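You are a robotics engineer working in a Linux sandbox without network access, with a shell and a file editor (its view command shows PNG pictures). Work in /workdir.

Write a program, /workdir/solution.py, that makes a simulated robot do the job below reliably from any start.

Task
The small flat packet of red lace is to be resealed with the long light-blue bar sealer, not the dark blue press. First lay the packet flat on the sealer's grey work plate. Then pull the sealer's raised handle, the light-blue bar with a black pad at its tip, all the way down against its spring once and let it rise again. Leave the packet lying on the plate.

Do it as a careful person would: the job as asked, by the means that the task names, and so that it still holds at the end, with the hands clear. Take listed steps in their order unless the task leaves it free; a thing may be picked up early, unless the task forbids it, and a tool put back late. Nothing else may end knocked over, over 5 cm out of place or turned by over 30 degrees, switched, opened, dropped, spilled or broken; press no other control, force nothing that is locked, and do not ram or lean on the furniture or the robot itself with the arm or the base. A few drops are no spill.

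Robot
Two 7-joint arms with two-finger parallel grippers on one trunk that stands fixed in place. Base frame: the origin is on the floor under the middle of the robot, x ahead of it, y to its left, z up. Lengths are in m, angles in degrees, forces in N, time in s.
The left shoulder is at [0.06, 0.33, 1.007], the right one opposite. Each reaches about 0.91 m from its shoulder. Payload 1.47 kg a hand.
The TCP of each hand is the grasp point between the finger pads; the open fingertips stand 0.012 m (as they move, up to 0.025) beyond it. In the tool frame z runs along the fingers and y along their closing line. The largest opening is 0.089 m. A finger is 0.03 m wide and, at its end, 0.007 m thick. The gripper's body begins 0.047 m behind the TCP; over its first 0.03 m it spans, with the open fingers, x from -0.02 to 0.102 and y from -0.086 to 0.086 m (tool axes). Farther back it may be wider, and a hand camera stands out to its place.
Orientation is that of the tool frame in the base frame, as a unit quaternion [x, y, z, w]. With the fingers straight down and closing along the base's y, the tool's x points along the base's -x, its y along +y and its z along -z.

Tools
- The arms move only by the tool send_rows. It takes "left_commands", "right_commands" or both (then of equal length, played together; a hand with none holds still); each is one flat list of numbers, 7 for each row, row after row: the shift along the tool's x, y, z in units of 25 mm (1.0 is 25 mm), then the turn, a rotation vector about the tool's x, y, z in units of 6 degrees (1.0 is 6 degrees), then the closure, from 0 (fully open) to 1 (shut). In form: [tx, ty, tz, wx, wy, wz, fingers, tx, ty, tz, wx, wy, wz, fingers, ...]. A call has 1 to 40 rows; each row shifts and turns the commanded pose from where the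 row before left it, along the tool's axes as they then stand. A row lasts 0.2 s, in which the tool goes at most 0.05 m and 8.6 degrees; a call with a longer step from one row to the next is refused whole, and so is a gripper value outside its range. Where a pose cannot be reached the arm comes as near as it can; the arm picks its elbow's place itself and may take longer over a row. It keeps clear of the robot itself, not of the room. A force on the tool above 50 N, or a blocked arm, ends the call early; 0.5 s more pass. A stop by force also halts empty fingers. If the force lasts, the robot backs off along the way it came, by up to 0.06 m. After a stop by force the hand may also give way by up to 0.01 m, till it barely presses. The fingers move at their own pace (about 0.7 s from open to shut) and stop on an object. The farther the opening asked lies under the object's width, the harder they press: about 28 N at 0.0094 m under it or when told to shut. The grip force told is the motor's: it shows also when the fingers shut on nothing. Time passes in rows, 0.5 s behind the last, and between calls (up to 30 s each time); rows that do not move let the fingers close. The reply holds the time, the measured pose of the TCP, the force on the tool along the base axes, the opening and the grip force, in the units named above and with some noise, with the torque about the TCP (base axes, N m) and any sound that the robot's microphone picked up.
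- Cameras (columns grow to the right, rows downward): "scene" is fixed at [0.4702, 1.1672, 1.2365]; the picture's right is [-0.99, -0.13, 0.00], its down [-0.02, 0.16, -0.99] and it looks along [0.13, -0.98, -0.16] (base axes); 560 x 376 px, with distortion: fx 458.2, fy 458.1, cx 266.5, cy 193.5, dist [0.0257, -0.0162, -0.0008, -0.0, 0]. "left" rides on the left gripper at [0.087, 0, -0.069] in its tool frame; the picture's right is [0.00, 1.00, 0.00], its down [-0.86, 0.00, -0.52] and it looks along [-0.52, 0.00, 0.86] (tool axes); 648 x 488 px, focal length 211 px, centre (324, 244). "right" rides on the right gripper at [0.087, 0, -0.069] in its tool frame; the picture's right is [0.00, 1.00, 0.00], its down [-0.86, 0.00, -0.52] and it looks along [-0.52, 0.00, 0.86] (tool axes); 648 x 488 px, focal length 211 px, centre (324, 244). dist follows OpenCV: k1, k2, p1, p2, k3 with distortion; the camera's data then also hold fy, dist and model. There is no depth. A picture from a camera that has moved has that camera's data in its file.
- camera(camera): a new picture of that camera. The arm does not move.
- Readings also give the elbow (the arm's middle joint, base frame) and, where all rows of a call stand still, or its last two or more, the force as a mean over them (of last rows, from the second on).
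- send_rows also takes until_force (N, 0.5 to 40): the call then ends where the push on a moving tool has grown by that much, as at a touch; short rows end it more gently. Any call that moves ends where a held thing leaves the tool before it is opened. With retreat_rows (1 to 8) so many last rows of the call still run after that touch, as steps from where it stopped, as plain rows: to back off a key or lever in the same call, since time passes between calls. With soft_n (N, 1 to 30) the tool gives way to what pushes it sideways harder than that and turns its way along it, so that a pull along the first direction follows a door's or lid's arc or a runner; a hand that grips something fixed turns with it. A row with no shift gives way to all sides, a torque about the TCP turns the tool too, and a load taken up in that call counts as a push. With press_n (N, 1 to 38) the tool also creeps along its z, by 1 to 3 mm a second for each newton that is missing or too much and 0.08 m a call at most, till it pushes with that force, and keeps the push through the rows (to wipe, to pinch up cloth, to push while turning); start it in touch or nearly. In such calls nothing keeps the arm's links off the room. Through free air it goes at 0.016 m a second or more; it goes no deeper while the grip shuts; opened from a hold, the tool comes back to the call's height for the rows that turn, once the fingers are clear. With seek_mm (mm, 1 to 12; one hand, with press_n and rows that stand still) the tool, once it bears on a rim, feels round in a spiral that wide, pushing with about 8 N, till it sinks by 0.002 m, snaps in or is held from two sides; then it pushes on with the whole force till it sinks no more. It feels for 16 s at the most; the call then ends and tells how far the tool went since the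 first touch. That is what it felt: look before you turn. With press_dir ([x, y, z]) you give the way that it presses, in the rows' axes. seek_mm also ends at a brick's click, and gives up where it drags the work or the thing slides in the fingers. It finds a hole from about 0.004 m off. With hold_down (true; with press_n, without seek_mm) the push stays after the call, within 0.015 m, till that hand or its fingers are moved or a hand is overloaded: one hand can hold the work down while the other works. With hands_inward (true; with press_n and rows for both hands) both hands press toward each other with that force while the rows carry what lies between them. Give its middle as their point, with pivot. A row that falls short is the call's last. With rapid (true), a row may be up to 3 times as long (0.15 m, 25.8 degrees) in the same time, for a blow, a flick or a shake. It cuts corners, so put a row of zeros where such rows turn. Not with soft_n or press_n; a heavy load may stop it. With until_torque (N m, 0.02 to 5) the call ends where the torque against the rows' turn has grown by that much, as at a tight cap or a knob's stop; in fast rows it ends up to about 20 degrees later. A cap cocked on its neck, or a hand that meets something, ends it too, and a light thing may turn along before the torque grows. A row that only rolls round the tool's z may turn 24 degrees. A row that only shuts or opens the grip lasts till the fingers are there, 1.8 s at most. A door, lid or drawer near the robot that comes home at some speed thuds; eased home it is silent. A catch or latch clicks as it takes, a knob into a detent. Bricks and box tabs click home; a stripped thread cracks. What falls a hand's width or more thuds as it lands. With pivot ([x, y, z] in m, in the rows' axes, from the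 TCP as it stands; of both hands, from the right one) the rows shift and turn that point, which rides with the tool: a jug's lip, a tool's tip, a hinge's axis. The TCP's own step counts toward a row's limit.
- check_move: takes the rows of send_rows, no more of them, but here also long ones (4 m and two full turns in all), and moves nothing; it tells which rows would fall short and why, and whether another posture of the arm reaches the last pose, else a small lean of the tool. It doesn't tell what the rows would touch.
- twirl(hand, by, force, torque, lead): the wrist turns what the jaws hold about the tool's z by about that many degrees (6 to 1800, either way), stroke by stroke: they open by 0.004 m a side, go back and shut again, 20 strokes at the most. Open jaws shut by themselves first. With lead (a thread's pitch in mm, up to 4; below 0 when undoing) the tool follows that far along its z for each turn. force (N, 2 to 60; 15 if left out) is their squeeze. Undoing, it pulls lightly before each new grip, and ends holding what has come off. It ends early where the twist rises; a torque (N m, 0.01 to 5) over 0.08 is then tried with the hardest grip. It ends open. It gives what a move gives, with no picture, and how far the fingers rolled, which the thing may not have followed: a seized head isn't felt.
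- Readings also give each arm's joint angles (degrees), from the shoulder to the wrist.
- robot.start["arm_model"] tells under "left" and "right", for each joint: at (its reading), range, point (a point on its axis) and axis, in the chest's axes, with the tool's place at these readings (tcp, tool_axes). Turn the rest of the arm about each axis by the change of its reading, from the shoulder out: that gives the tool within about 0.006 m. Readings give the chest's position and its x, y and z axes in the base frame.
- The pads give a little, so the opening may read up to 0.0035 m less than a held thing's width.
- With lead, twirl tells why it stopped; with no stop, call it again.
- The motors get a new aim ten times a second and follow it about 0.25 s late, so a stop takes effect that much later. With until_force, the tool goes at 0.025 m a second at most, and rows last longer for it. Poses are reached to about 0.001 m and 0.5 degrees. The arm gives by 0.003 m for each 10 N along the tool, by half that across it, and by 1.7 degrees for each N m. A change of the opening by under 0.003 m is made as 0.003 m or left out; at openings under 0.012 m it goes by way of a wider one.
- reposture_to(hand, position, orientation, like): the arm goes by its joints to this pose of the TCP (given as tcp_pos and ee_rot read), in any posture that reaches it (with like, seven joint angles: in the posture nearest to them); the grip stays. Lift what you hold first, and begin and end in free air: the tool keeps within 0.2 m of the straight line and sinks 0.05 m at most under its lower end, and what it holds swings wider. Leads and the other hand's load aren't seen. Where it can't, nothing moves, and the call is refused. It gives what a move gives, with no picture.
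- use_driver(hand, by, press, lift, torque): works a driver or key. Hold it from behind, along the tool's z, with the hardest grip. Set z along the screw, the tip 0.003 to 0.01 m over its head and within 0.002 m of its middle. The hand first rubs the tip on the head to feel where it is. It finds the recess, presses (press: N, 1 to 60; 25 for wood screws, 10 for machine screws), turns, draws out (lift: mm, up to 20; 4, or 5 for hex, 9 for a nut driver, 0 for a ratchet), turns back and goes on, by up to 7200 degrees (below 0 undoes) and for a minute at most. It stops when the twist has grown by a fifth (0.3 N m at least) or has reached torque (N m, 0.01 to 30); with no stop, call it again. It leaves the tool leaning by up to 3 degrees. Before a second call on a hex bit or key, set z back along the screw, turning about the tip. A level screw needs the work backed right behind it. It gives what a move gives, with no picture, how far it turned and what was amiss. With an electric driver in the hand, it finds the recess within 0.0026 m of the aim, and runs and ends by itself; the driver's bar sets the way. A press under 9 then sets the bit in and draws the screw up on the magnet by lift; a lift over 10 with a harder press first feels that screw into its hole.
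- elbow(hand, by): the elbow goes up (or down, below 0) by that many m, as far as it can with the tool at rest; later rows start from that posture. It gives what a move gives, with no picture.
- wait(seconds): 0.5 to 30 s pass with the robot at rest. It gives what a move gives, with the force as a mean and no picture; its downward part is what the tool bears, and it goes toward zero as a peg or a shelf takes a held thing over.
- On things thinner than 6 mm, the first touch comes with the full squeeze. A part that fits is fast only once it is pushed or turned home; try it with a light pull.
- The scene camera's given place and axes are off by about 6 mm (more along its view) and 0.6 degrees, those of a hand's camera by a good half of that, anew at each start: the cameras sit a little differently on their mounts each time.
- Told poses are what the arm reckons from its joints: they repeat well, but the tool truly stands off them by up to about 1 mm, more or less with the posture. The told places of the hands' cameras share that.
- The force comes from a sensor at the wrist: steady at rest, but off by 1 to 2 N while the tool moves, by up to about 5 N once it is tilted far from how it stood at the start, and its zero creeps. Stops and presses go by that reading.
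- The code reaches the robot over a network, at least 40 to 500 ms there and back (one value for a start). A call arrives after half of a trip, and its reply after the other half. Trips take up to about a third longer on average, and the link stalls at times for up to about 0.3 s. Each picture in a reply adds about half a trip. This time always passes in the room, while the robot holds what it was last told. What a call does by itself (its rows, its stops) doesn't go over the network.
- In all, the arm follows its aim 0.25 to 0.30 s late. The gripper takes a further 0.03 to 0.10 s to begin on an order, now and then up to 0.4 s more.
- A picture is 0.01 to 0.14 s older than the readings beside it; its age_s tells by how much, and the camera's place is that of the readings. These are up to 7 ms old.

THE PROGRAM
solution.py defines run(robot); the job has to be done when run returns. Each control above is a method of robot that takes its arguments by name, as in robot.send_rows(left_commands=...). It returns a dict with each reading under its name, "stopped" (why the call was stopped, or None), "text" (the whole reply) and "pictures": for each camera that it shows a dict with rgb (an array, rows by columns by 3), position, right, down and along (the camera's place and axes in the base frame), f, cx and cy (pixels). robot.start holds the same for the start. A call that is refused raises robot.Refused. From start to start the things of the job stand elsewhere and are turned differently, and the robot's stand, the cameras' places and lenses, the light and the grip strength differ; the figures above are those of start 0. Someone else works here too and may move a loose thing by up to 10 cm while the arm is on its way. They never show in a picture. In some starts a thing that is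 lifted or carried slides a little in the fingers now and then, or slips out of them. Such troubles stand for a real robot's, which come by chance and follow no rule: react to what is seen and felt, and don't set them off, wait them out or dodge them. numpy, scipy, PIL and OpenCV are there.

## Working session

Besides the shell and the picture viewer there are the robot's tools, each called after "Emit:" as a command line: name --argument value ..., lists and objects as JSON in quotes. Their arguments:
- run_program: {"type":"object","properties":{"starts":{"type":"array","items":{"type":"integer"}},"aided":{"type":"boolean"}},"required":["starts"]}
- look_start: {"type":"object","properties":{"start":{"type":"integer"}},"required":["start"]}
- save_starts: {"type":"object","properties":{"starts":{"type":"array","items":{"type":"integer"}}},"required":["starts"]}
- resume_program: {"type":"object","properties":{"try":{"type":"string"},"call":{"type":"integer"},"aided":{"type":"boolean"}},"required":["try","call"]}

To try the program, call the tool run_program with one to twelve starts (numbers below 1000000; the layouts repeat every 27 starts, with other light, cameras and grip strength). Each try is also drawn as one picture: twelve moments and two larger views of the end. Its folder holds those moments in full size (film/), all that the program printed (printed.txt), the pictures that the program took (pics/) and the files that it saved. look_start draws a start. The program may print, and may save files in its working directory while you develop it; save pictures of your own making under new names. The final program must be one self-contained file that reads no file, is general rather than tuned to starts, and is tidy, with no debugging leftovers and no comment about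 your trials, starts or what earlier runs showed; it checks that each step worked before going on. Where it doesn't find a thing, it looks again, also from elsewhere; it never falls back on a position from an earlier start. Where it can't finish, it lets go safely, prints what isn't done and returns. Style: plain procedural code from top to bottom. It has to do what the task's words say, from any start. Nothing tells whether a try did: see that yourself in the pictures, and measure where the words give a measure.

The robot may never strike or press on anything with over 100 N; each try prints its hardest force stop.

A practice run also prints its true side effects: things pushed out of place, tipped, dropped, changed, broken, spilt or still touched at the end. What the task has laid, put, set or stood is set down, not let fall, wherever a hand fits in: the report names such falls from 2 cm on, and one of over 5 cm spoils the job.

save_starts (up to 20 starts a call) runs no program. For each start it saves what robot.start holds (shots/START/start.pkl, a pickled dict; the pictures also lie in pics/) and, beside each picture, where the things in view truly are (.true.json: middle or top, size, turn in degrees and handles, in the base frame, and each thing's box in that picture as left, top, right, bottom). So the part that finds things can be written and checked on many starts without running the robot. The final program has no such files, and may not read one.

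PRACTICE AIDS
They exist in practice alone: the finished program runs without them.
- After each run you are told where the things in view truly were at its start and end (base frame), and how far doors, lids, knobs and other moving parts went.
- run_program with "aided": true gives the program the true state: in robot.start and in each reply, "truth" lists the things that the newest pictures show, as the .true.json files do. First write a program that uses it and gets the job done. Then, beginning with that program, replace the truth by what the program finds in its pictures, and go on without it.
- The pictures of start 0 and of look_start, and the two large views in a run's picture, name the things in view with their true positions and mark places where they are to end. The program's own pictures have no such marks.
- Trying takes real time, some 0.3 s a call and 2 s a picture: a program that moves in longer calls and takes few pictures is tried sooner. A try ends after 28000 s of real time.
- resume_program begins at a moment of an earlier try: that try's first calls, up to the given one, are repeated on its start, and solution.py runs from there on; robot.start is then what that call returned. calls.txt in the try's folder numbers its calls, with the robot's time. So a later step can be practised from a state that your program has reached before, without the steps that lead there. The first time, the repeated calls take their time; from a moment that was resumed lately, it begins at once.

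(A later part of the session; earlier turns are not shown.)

View /workdir/view/left0.png

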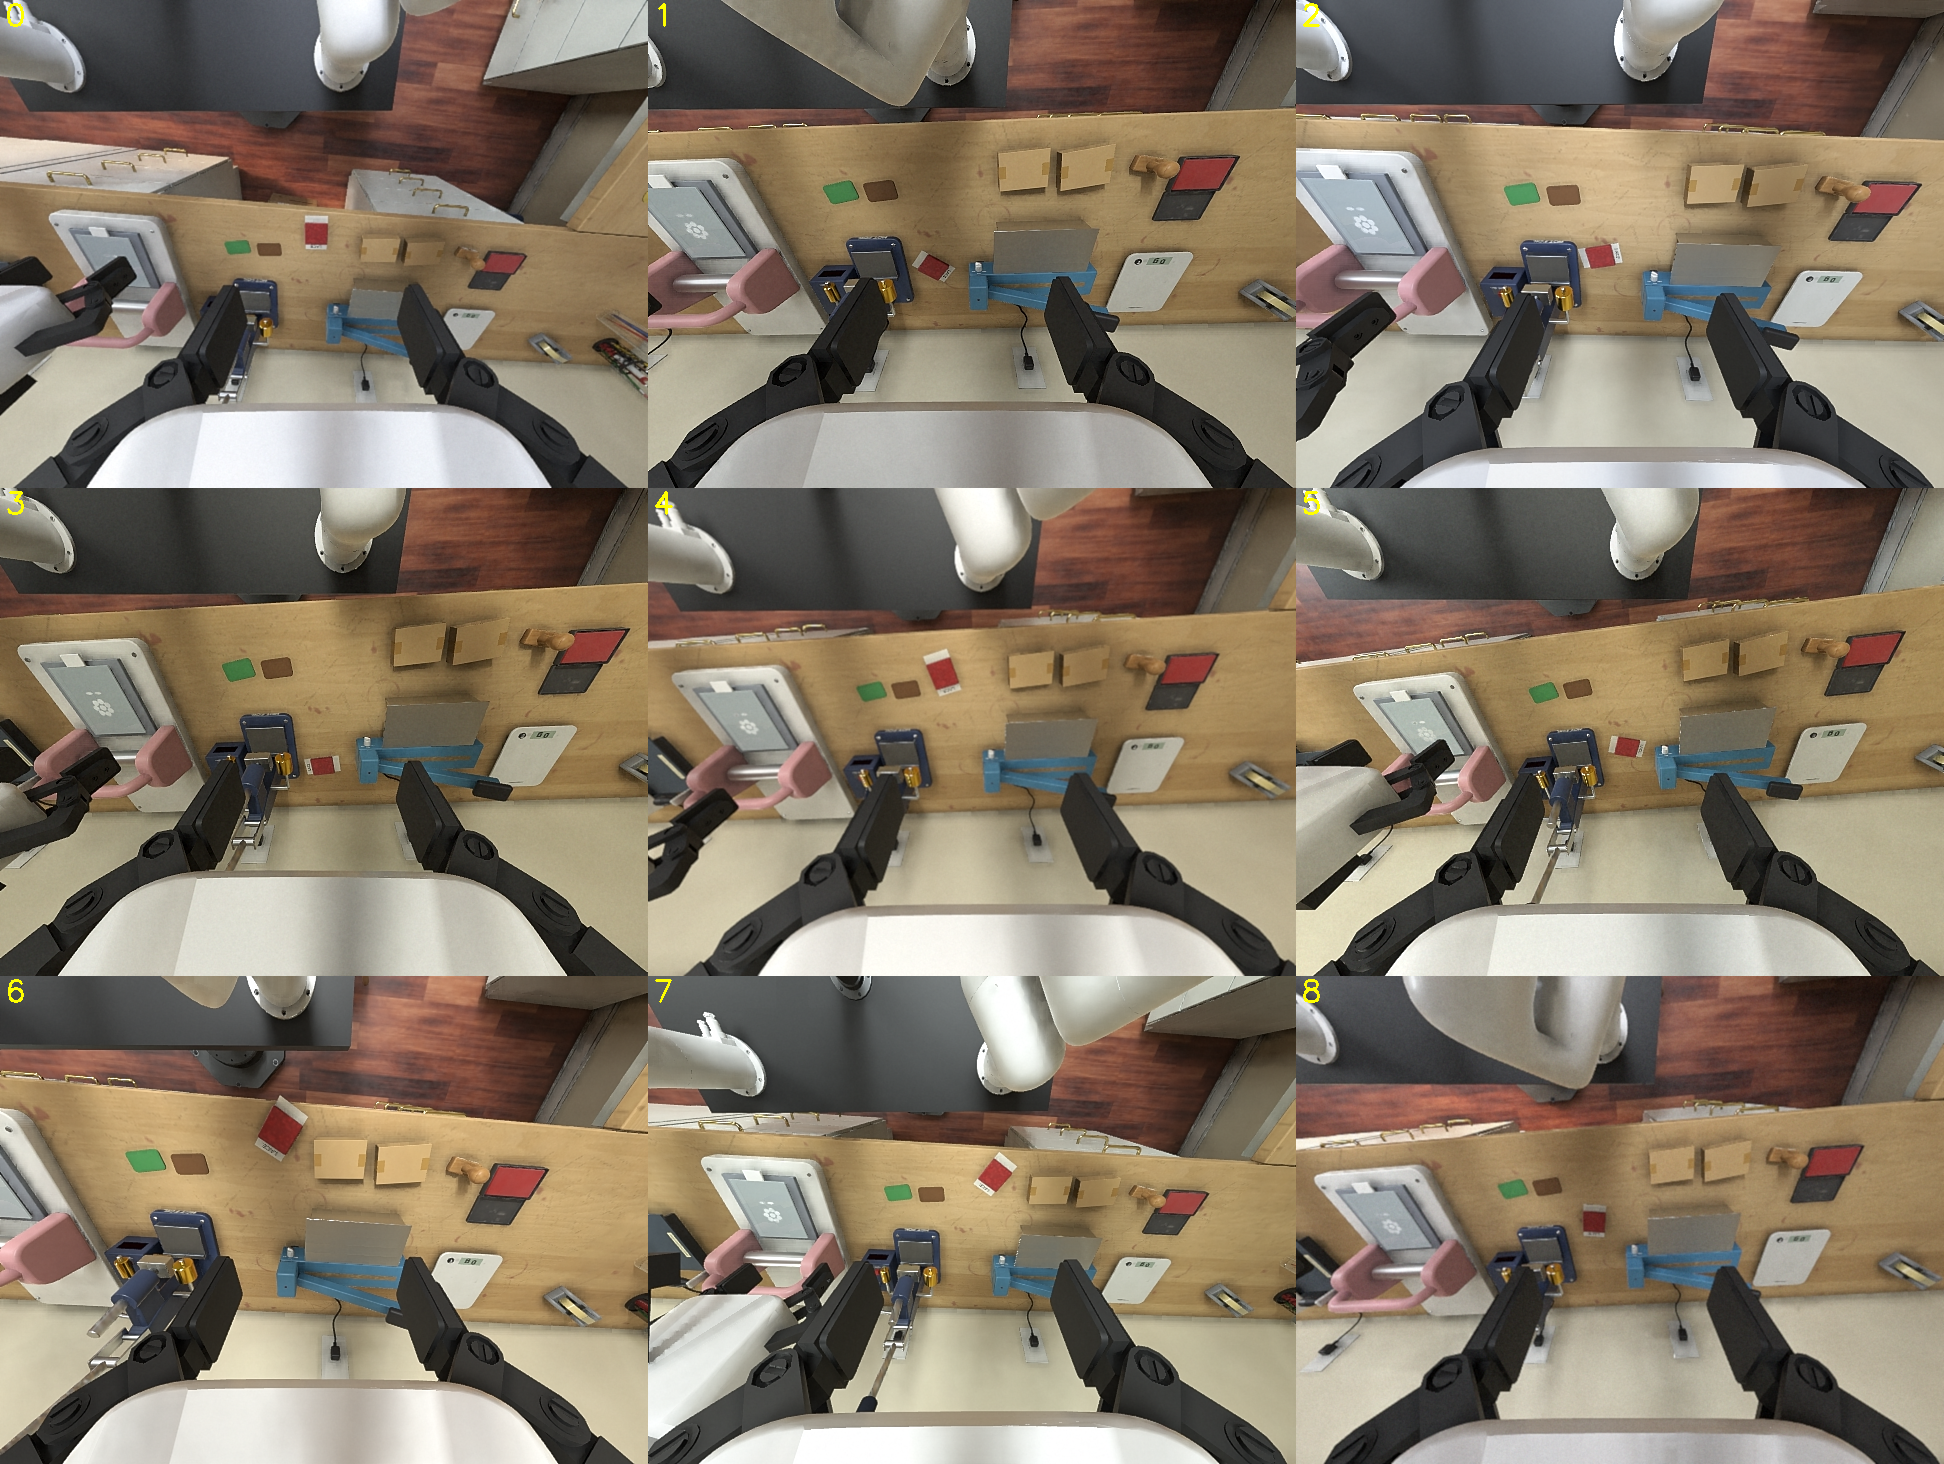

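View /workdir/view/scene0.png

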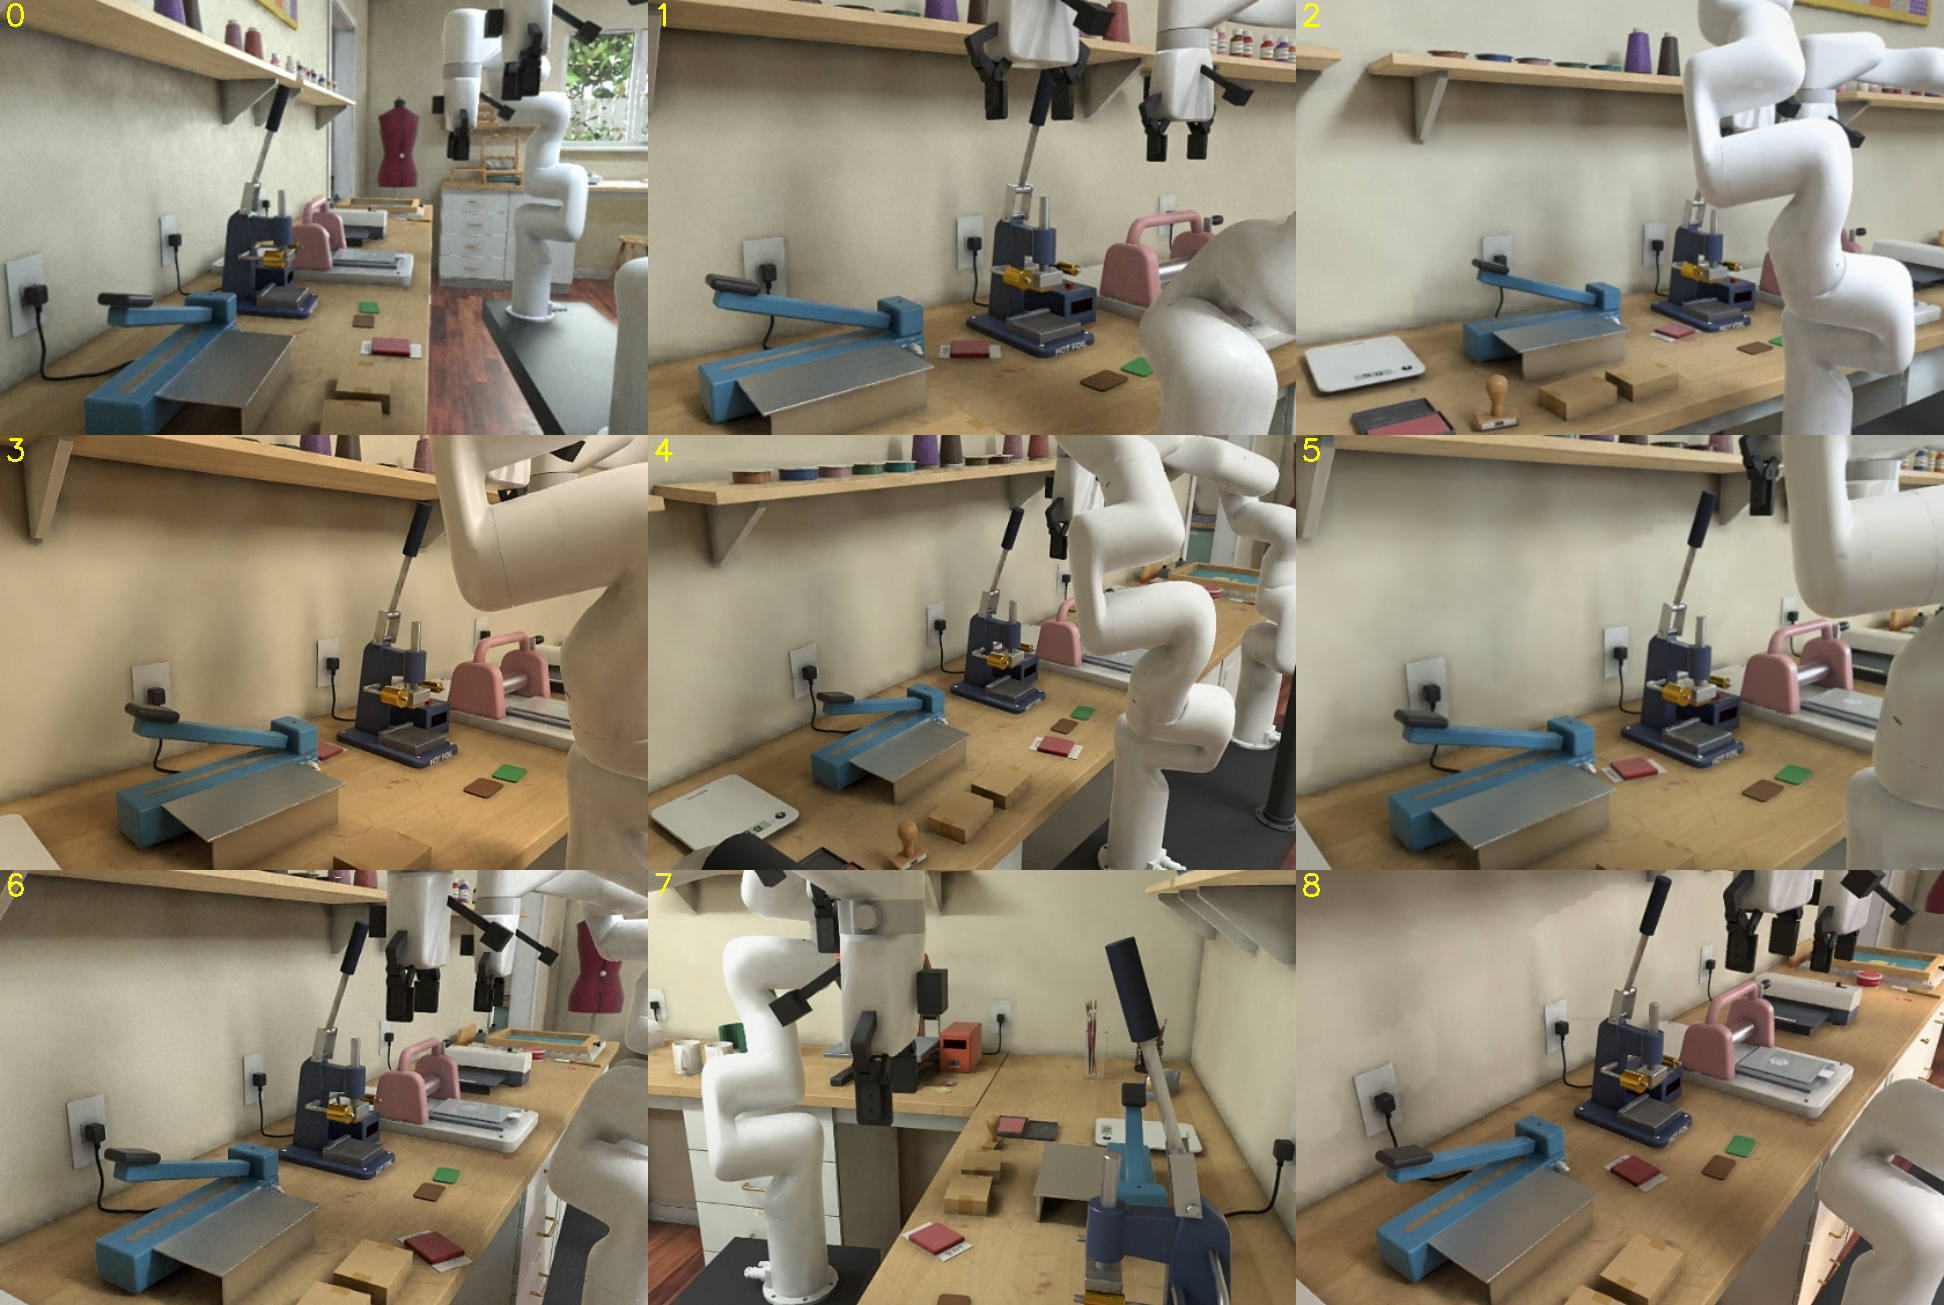

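View /workdir/view/left1.png

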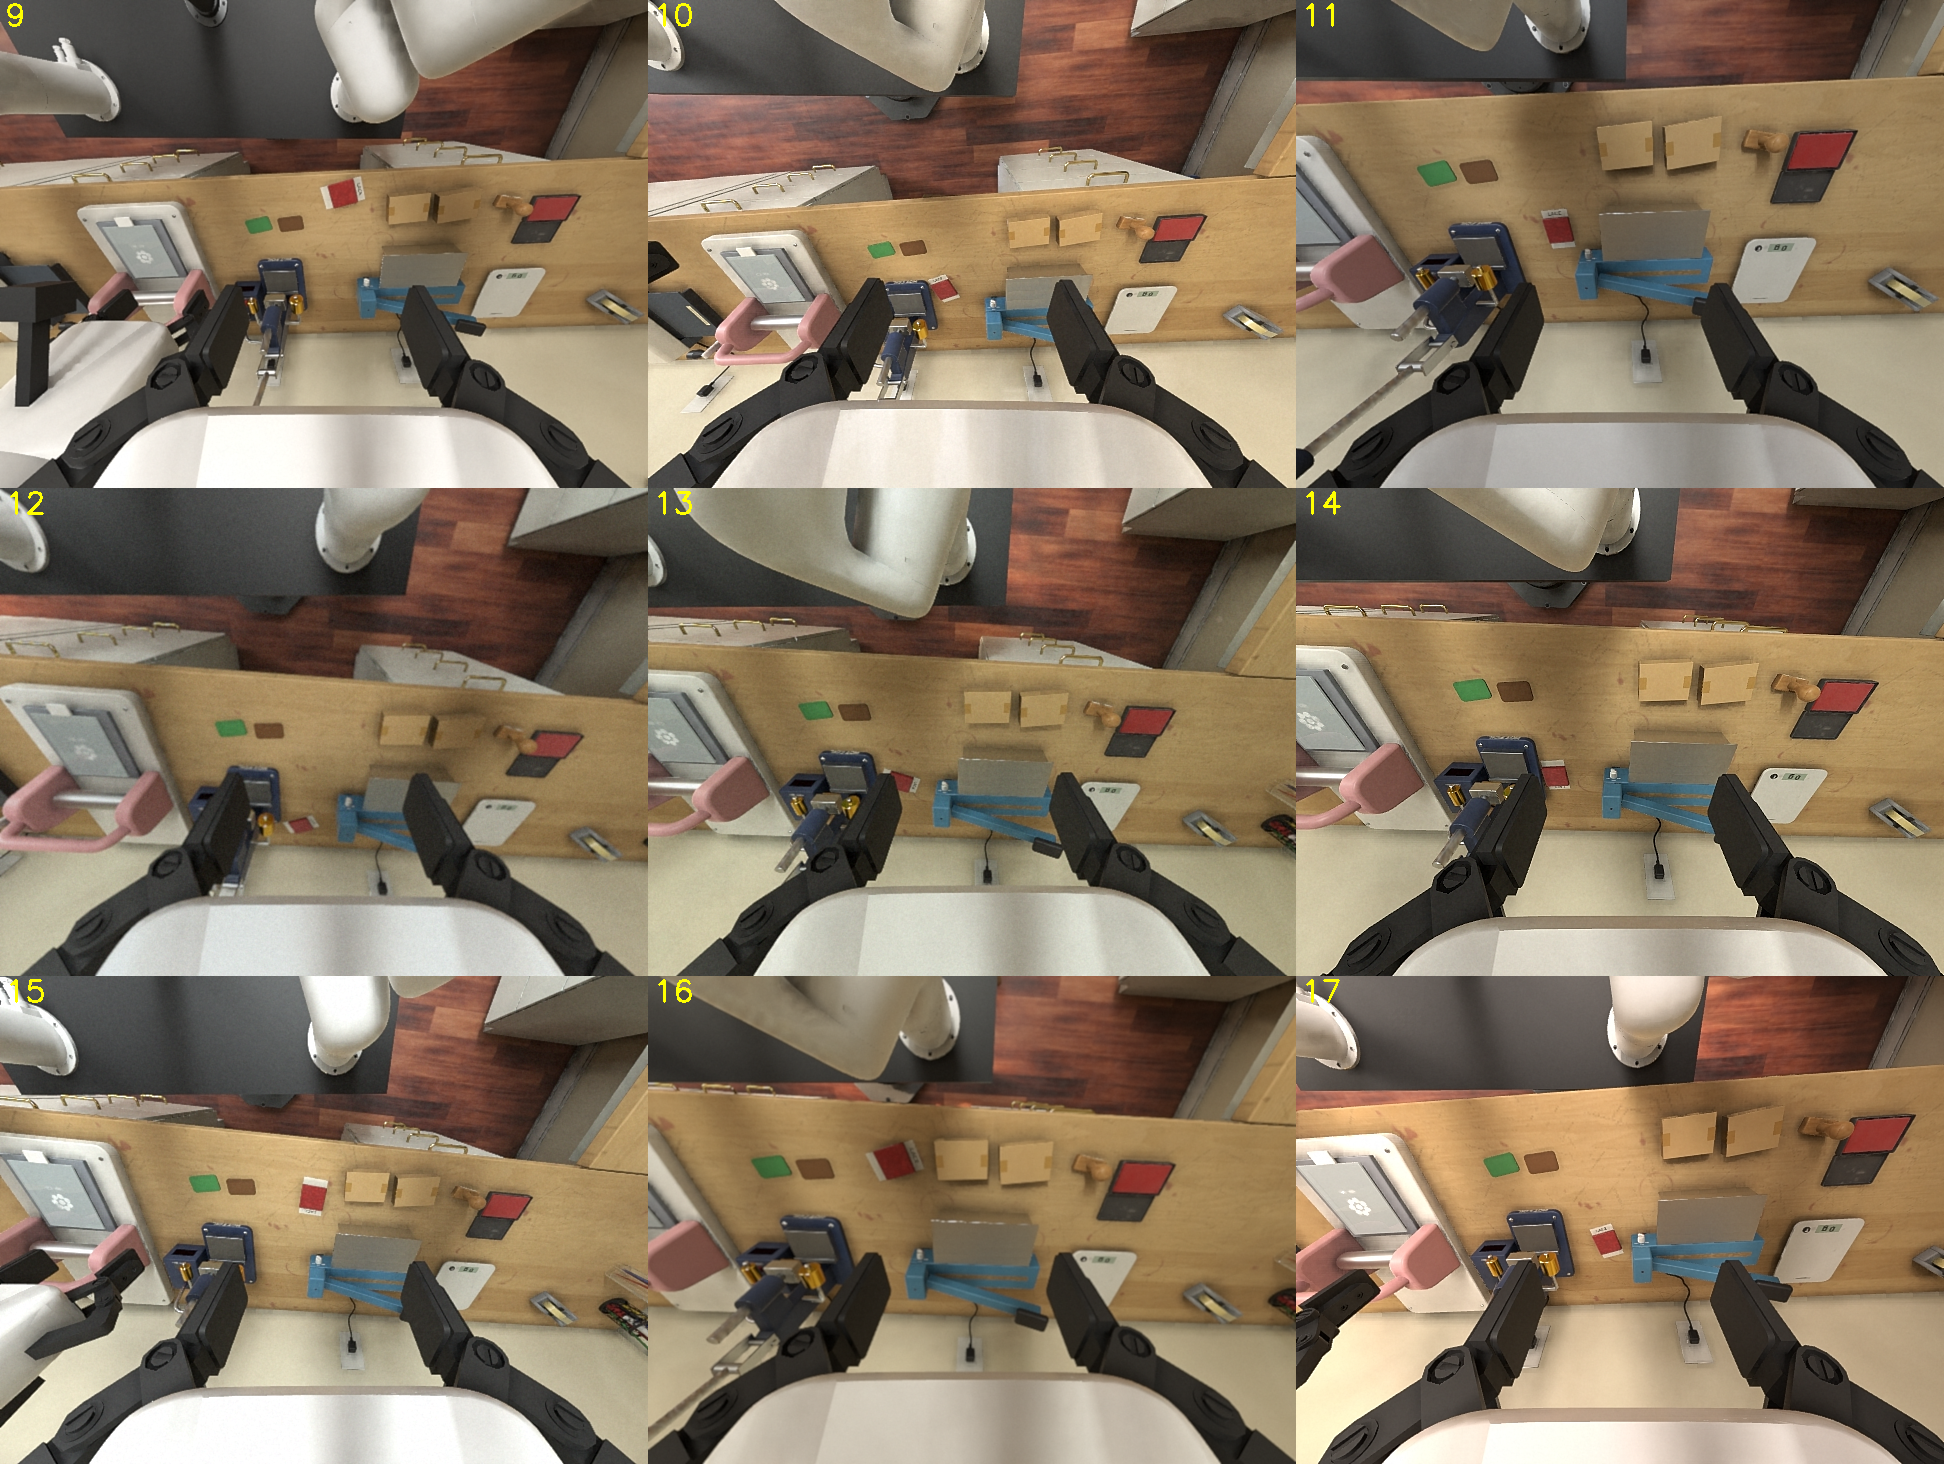

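View /workdir/view/scene1.png

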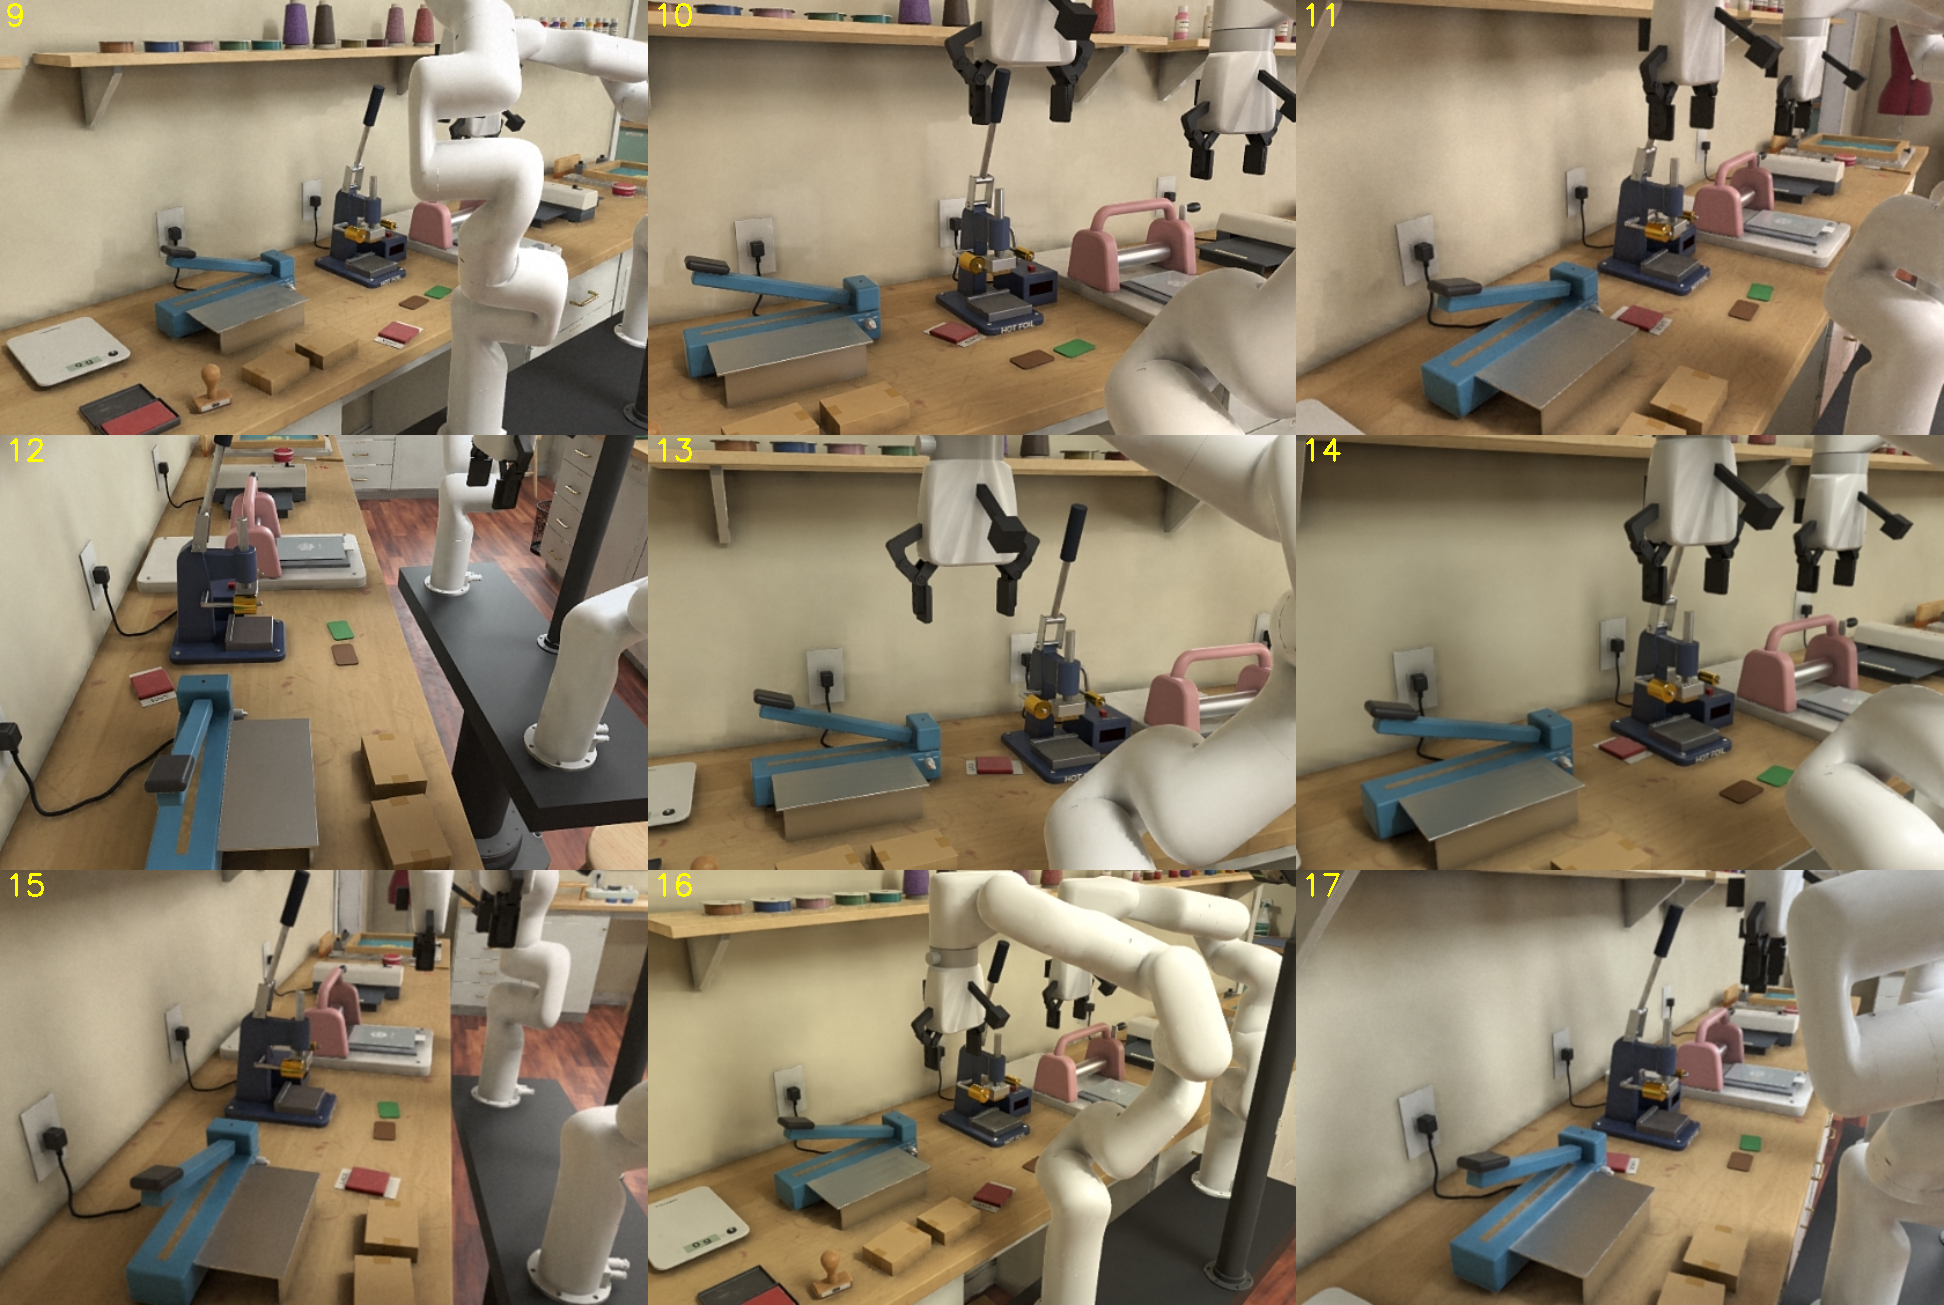

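View /workdir/view/left2.png

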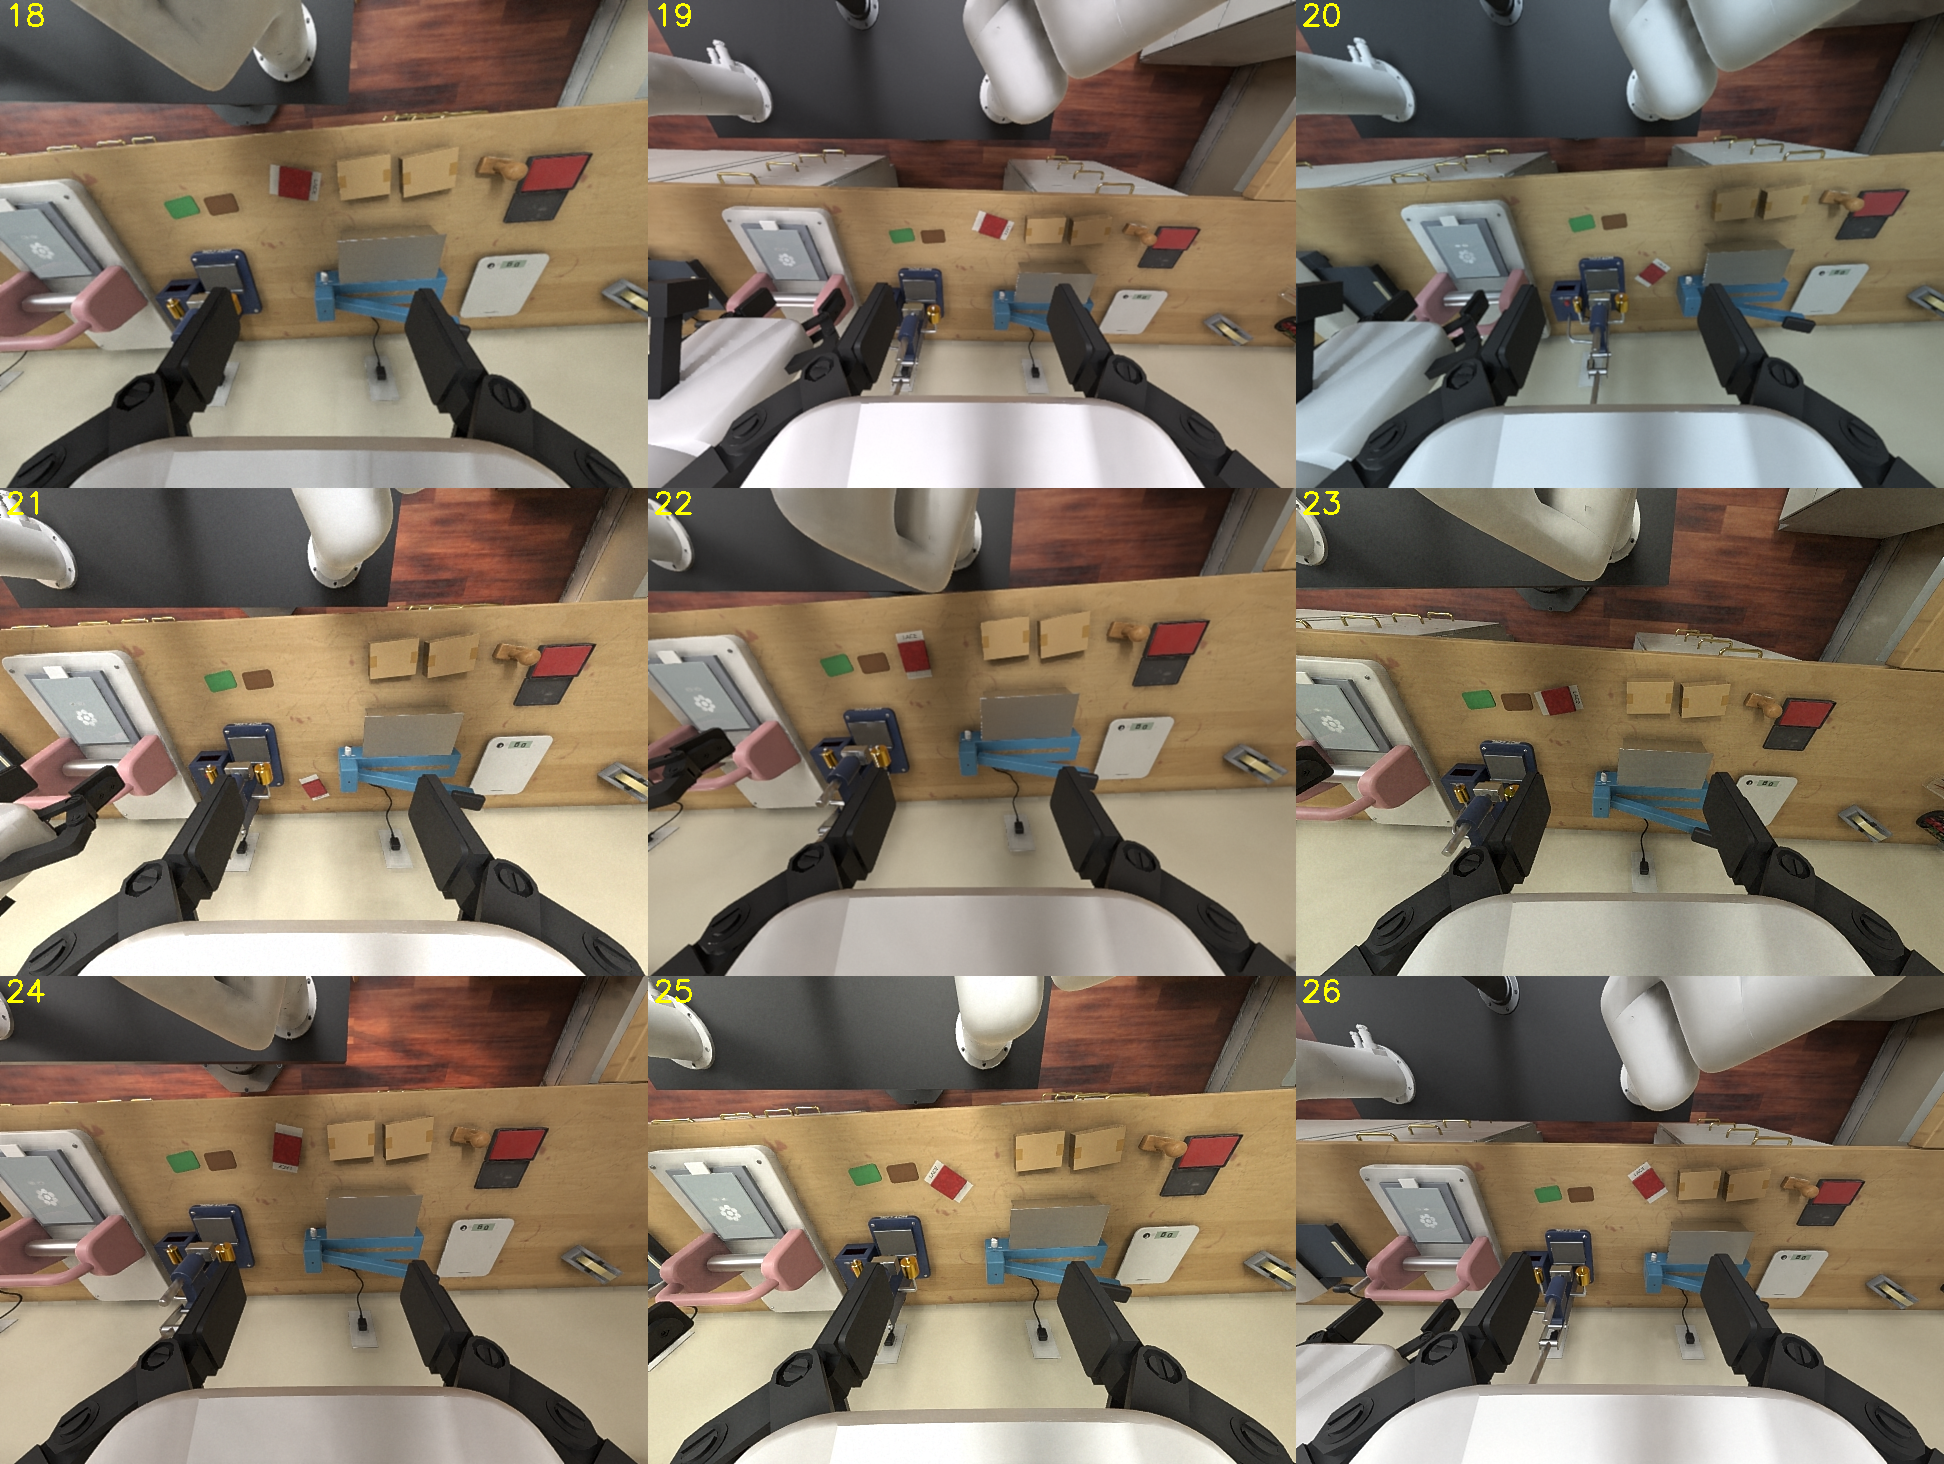

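```bash
cd /workdir; cat > tab2.py <<'E'
import json,glob,pickle,numpy as np
def truth(s):
    T={}
    for c in ['scene','left','right']:
        for t in json.load(open(f'shots/{s}/pics/000_{c}.true.json'))['things']:
            k=t['name']
            if k in T and T[k].get('centre')!=t.get('centre'): k+='2'
            T.setdefault(k,t)
    return T
def frame(T):
    j=T['sealer jaw'];b=T['impulse sealer bar']
    d=np.array(b['handles'][0][:2])-np.array(b['pivot'][:2])
    yaw=np.arctan2(d[1],d[0])-np.pi/2
    return np.array(j['top'][:2]),yaw
if __name__=='__main__':
  allT={}
  for s in range(27):
    T=truth(s);o,yaw=frame(T)
    R=np.array([[np.cos(yaw),-np.sin(yaw)],[np.sin(yaw),np.cos(yaw)]])
    f=lambda p:np.round(np.r_[R.T@(np.array(p[:2])-o),p[2]],3)
    p=T['lace pack']
    print(s,'o',o,'yaw %.1f'%np.degrees(yaw),'pack',f(p['centre']),'%.0f'%(p['yaw']-np.degrees(yaw)),'robot',f([0.06,0.33,1.007]))
    for k,t in T.items():
        if k=='lace pack':continue
        for kk in ['centre','pivot','top']:
            if kk in t: allT.setdefault((k,kk,str(t.get('size'))),[]).append(f(t[kk]))
        if 'handles' in t: allT.setdefault((k,'h',''),[]).append(f(t['handles'][0]))
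  for k,v in allT.items(): print(k,len(v),np.round(np.median(v,0),4),np.round(np.std(v,0),4))
E
python3 tab2.py
```

```text
0 o [0.712 0.477] yaw -5.2 pack [-0.239 -0.234  0.865] -87 robot [-0.636 -0.205  1.007]
1 o [0.489 0.549] yaw 1.5 pack [ 0.041 -0.274  0.865] -36 robot [-0.435 -0.208  1.007]
2 o [0.521 0.514] yaw -1.7 pack [-0.017 -0.287  0.865] 12 robot [-0.455 -0.198  1.007]
3 o [0.471 0.55 ] yaw 2.5 pack [ 0.124 -0.273  0.865] -174 robot [-0.42  -0.202  1.007]
4 o [0.495 0.509] yaw 3.0 pack [-0.212 -0.264  0.865] -76 robot [-0.444 -0.156  1.007]
5 o [0.493 0.563] yaw 6.7 pack [ 0.018 -0.257  0.865] -18 robot [-0.457 -0.181  1.007]
6 o [0.577 0.478] yaw -4.2 pack [-0.255 -0.174  0.865] -121 robot [-0.505 -0.186  1.007]
7 o [0.555 0.495] yaw -3.7 pack [-0.239 -0.199  0.865] -124 robot [-0.483 -0.197  1.007]
8 o [0.537 0.566] yaw 4.2 pack [-0.063 -0.259  0.865] -99 robot [-0.493 -0.201  1.007]
9 o [0.523 0.532] yaw 3.0 pack [-0.256 -0.22   0.865] 13 robot [-0.473 -0.178  1.007]
10 o [0.665 0.576] yaw 4.7 pack [-0.019 -0.299  0.865] 110 robot [-0.623 -0.196  1.007]
11 o [0.495 0.525] yaw 2.2 pack [-0.033 -0.222  0.865] 94 robot [-0.442 -0.178  1.007]
12 o [0.641 0.503] yaw -4.2 pack [ 0.182 -0.282  0.865] 25 robot [-0.567 -0.215  1.007]
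13 o [0.575 0.46 ] yaw -3.2 pack [ 0.04  -0.284  0.865] -20 robot [-0.507 -0.159  1.007]
14 o [0.554 0.491] yaw -2.2 pack [ 0.064 -0.308  0.865] -85 robot [-0.487 -0.18   1.007]
15 o [0.576 0.437] yaw -5.9 pack [-0.164 -0.182  0.865] -95 robot [-0.502 -0.16   1.007]
16 o [0.515 0.442] yaw -3.0 pack [-0.199 -0.195  0.865] 19 robot [-0.449 -0.135  1.007]
17 o [0.457 0.493] yaw 3.0 pack [ 0.051 -0.24   0.865] 106 robot [-0.405 -0.142  1.007]
18 o [0.5   0.562] yaw 4.9 pack [-0.21  -0.196  0.865] -14 robot [-0.458 -0.193  1.007]
19 o [0.589 0.497] yaw -1.0 pack [-0.215 -0.194  0.865] -18 robot [-0.526 -0.176  1.007]
20 o [0.518 0.606] yaw 3.0 pack [ 0.014 -0.256  0.865] 47 robot [-0.472 -0.252  1.007]
21 o [0.473 0.516] yaw 2.2 pack [ 0.187 -0.251  0.865] -67 robot [-0.42  -0.17   1.007]
22 o [0.468 0.51 ] yaw 3.2 pack [-0.186 -0.264  0.865] 94 robot [-0.417 -0.157  1.007]
23 o [0.599 0.457] yaw -3.9 pack [-0.184 -0.264  0.865] 14 robot [-0.529 -0.164  1.007]
24 o [0.532 0.528] yaw 1.7 pack [-0.196 -0.201  0.865] -103 robot [-0.478 -0.184  1.007]
25 o [0.49 0.51] yaw 2.7 pack [-0.146 -0.259  0.865] 140 robot [-0.438 -0.159  1.007]
26 o [0.511 0.525] yaw -0.2 pack [-0.209 -0.182  0.865] 129 robot [-0.45  -0.197  1.007]
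('sealer jaw', 'top', '[0.2, 0.17]') 27 [0.   0.   0.92] [0. 0. 0.]
('impulse sealer bar', 'centre', 'None') 27 [0.065 0.019 0.99 ] [0.0004 0.0005 0.    ]
('impulse sealer bar', 'pivot', 'None') 27 [ 0.065 -0.135  0.94 ] [0.0003 0.0005 0.    ]
('impulse sealer bar', 'h', '') 27 [0.065 0.097 1.041] [0.0003 0.0005 0.    ]
('leather tag', 'centre', '[0.07, 0.044, 0.004]') 26 [-0.175 -0.455  0.862] [0.0009 0.0171 0.    ]
('hot foil press lever', 'centre', 'None') 26 [ 0.037 -0.415  1.234] [0.0009 0.0005 0.    ]
('hot foil press lever', 'pivot', 'None') 26 [ 0.09  -0.415  1.08 ] [0.001  0.0006 0.    ]
('hot foil press lever', 'h', '') 26 [ 0.017 -0.415  1.293] [0.001  0.0005 0.    ]
('leather tag2', 'centre', '[0.07, 0.044, 0.004]') 25 [-0.175 -0.365  0.862] [0.0009 0.0007 0.    ]
('hot foil press ram', 'centre', 'None') 24 [ 0.01  -0.415  1.   ] [0.001  0.0003 0.    ]
('hot foil press power switch', 'centre', 'None') 23 [ 0.05  -0.522  0.937] [0.0012 0.0006 0.    ]
('hot foil press power switch', 'h', '') 23 [ 0.05  -0.522  0.939] [0.0012 0.0006 0.    ]
('taped kraft box', 'centre', '[0.1, 0.075, 0.03]') 17 [-0.215 -0.055  0.875] [0.0005 0.0006 0.    ]
('embossing folder', 'centre', 'None') 23 [-0.132 -0.775  0.909] [0.0015 0.0007 0.    ]
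('embossing folder', 'pivot', 'None') 23 [-0.043 -0.775  0.908] [0.0017 0.0004 0.    ]
('embossing folder', 'h', '') 23 [-0.227 -0.775  0.909] [0.0016 0.0007 0.    ]
('embossing roller sliding bed', 'centre', 'None') 19 [-0.125 -0.775  0.897] [0.0016 0.0004 0.    ]
('embossing roller roller', 'centre', 'None') 9 [ 0.015 -0.775  0.936] [0.0014 0.0005 0.    ]
('embossing roller roller', 'pivot', 'None') 9 [ 0.015 -0.775  0.936] [0.0014 0.0005 0.    ]
('impulse sealer timer dial', 'centre', 'None') 8 [ 0.015 -0.15   0.9  ] [0.0006 0.0003 0.    ]
('impulse sealer timer dial', 'pivot', 'None') 8 [ 0.025 -0.15   0.9  ] [0.0006 0.0003 0.    ]
('impulse sealer timer dial', 'h', '') 8 [ 0.013 -0.15   0.9  ] [0.0005 0.0006 0.    ]
('taped kraft box2', 'centre', '[0.1, 0.075, 0.03]') 8 [-0.215   0.0695  0.875 ] [0.0004 0.0007 0.    ]
('impulse sealer', 'centre', '[0.32, 0.2, 0.105]') 3 [ 0.005 -0.015  0.912] [0.     0.0005 0.    ]
('embossing roller crank', 'centre', 'None') 2 [ 0.014 -0.935  1.003] [0.001 0.    0.   ]
('embossing roller crank', 'pivot', 'None') 2 [ 0.014 -0.908  0.965] [0.001 0.    0.   ]
('embossing roller crank', 'h', '') 2 [ 0.0145 -0.955   1.03  ] [0.0015 0.     0.    ]
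('rubber stamp', 'centre', '[0.062, 0.032, 0.078]') 1 [-0.216  0.204  0.899] [0. 0. 0.]
('rubber stamp', 'h', '') 1 [-0.216  0.204  0.921] [0. 0. 0.]
```

```bash
cd /workdir; cat > base.txt <<'E'
import numpy as np, cv2, pickle
from scipy.spatial.transform import Rotation as Rot
S={}
def note(r):
    S['r']=r
    return r
def pose(h='left'):
    r=S['r']; return np.array(r[h+'_tcp_pos']),Rot.from_quat(r[h+'_ee_rot']).as_matrix()
def rows_to(p,R,way,grip,step=0.035,turn=7.0):
    rows=[]
    for q,Q in way:
        w=Rot.from_matrix(R.T@Q).as_rotvec()
        n=max(1,int(np.ceil(max(np.linalg.norm(q-p)/step,np.degrees(np.linalg.norm(w))/turn))))
        d=(q-p)/n
        for i in range(n):
            rows.append(list(R.T@d/0.025)+list(np.degrees(w/n)/6)+[grip])
            R=R@Rot.from_rotvec(w/n).as_matrix()
        p=q
    return rows
def go(robot,way,grip=0.,h='left',step=0.035,turn=7.0,**kw):
    p,R=pose(h)
    rows=rows_to(p,R,way,grip,step,turn)
    for i in range(0,len(rows),40):
        r=note(robot.send_rows(**{h+'_commands':[float(x) for row in rows[i:i+40] for x in row]},**kw))
        if r['stopped']: print('STOP',r['stopped']);break
    p,R=pose(h)
    print('t',r['t'],'err %.4f %.1f'%(np.linalg.norm(p-way[-1][0]),np.degrees(Rot.from_matrix(R.T@way[-1][1]).magnitude())),'p',r[h+'_tcp_pos'],'q',r[h+'_joint angles'],'elbow',r[h+'_elbow'],'F',r[h+'_ft_force'],'w',r[h+'_width'],r[h+'_gripper_force'],list(r.get('pictures',{}).keys()))
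    return r
def down(yaw,pitch=0,roll=0):
    "tool x (camera side) points along yaw"
    return Rot.from_euler('z',yaw,degrees=True).as_matrix()@np.diag([1.,-1,-1])@Rot.from_euler('yx',[pitch,roll],degrees=True).as_matrix()
def truth_frame(robot):
    T={t['name']:t for t in robot.start['truth']} if isinstance(robot.start['truth'],list) else {t['name']:t for t in robot.start['truth']['things']}
    j=T['sealer jaw'];b=T['impulse sealer bar']
    d=np.array(b['handles'][0][:2])-np.array(b['pivot'][:2])
    yaw=np.degrees(np.arctan2(d[1],d[0]))-90
    Rz=Rot.from_euler('z',yaw,degrees=True).as_matrix()
    o=np.array(j['top'][:2]+[0])
    return T,yaw,(lambda u,v,z:o+Rz@np.array([u,v,z]))
E
cat base.txt > solution.py; cat >> solution.py <<'E'
def run(robot):
    note(robot.start)
    print(type(robot.start['truth']))
    T,yaw,W=truth_frame(robot)
    p,R=pose('right')
    r=go(robot,[(np.array([0.30,-0.25,1.25]),R)],h='right')
    print(r['text'])
    def look(c='left'):
        r=robot.camera(camera=c); print('look',c,list(r.keys()))
    go(robot,[(W(-0.15,-0.2,1.2),down(yaw+180))]);look()
    go(robot,[(W(-0.08,-0.0,1.12),down(yaw+180))]);look()
    go(robot,[(W(-0.08,-0.0,1.12),down(yaw+150))]);look()
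    go(robot,[(W(-0.08,-0.1,1.12),down(yaw+120))]);look()
    go(robot,[(W(-0.05,-0.2,1.08),down(yaw+90))]);look()
    go(robot,[(W(0.02,-0.24,1.02),down(yaw+90))]);look()
    go(robot,[(W(0.1,-0.24,0.98),down(yaw+90))]);look()
    go(robot,[(W(-0.1,-0.24,1.0),down(yaw+90))]);look()
    go(robot,[(W(-0.15,-0.28,0.98),down(yaw+135))]);look();look('scene')
E
```

```text
(no output)
```

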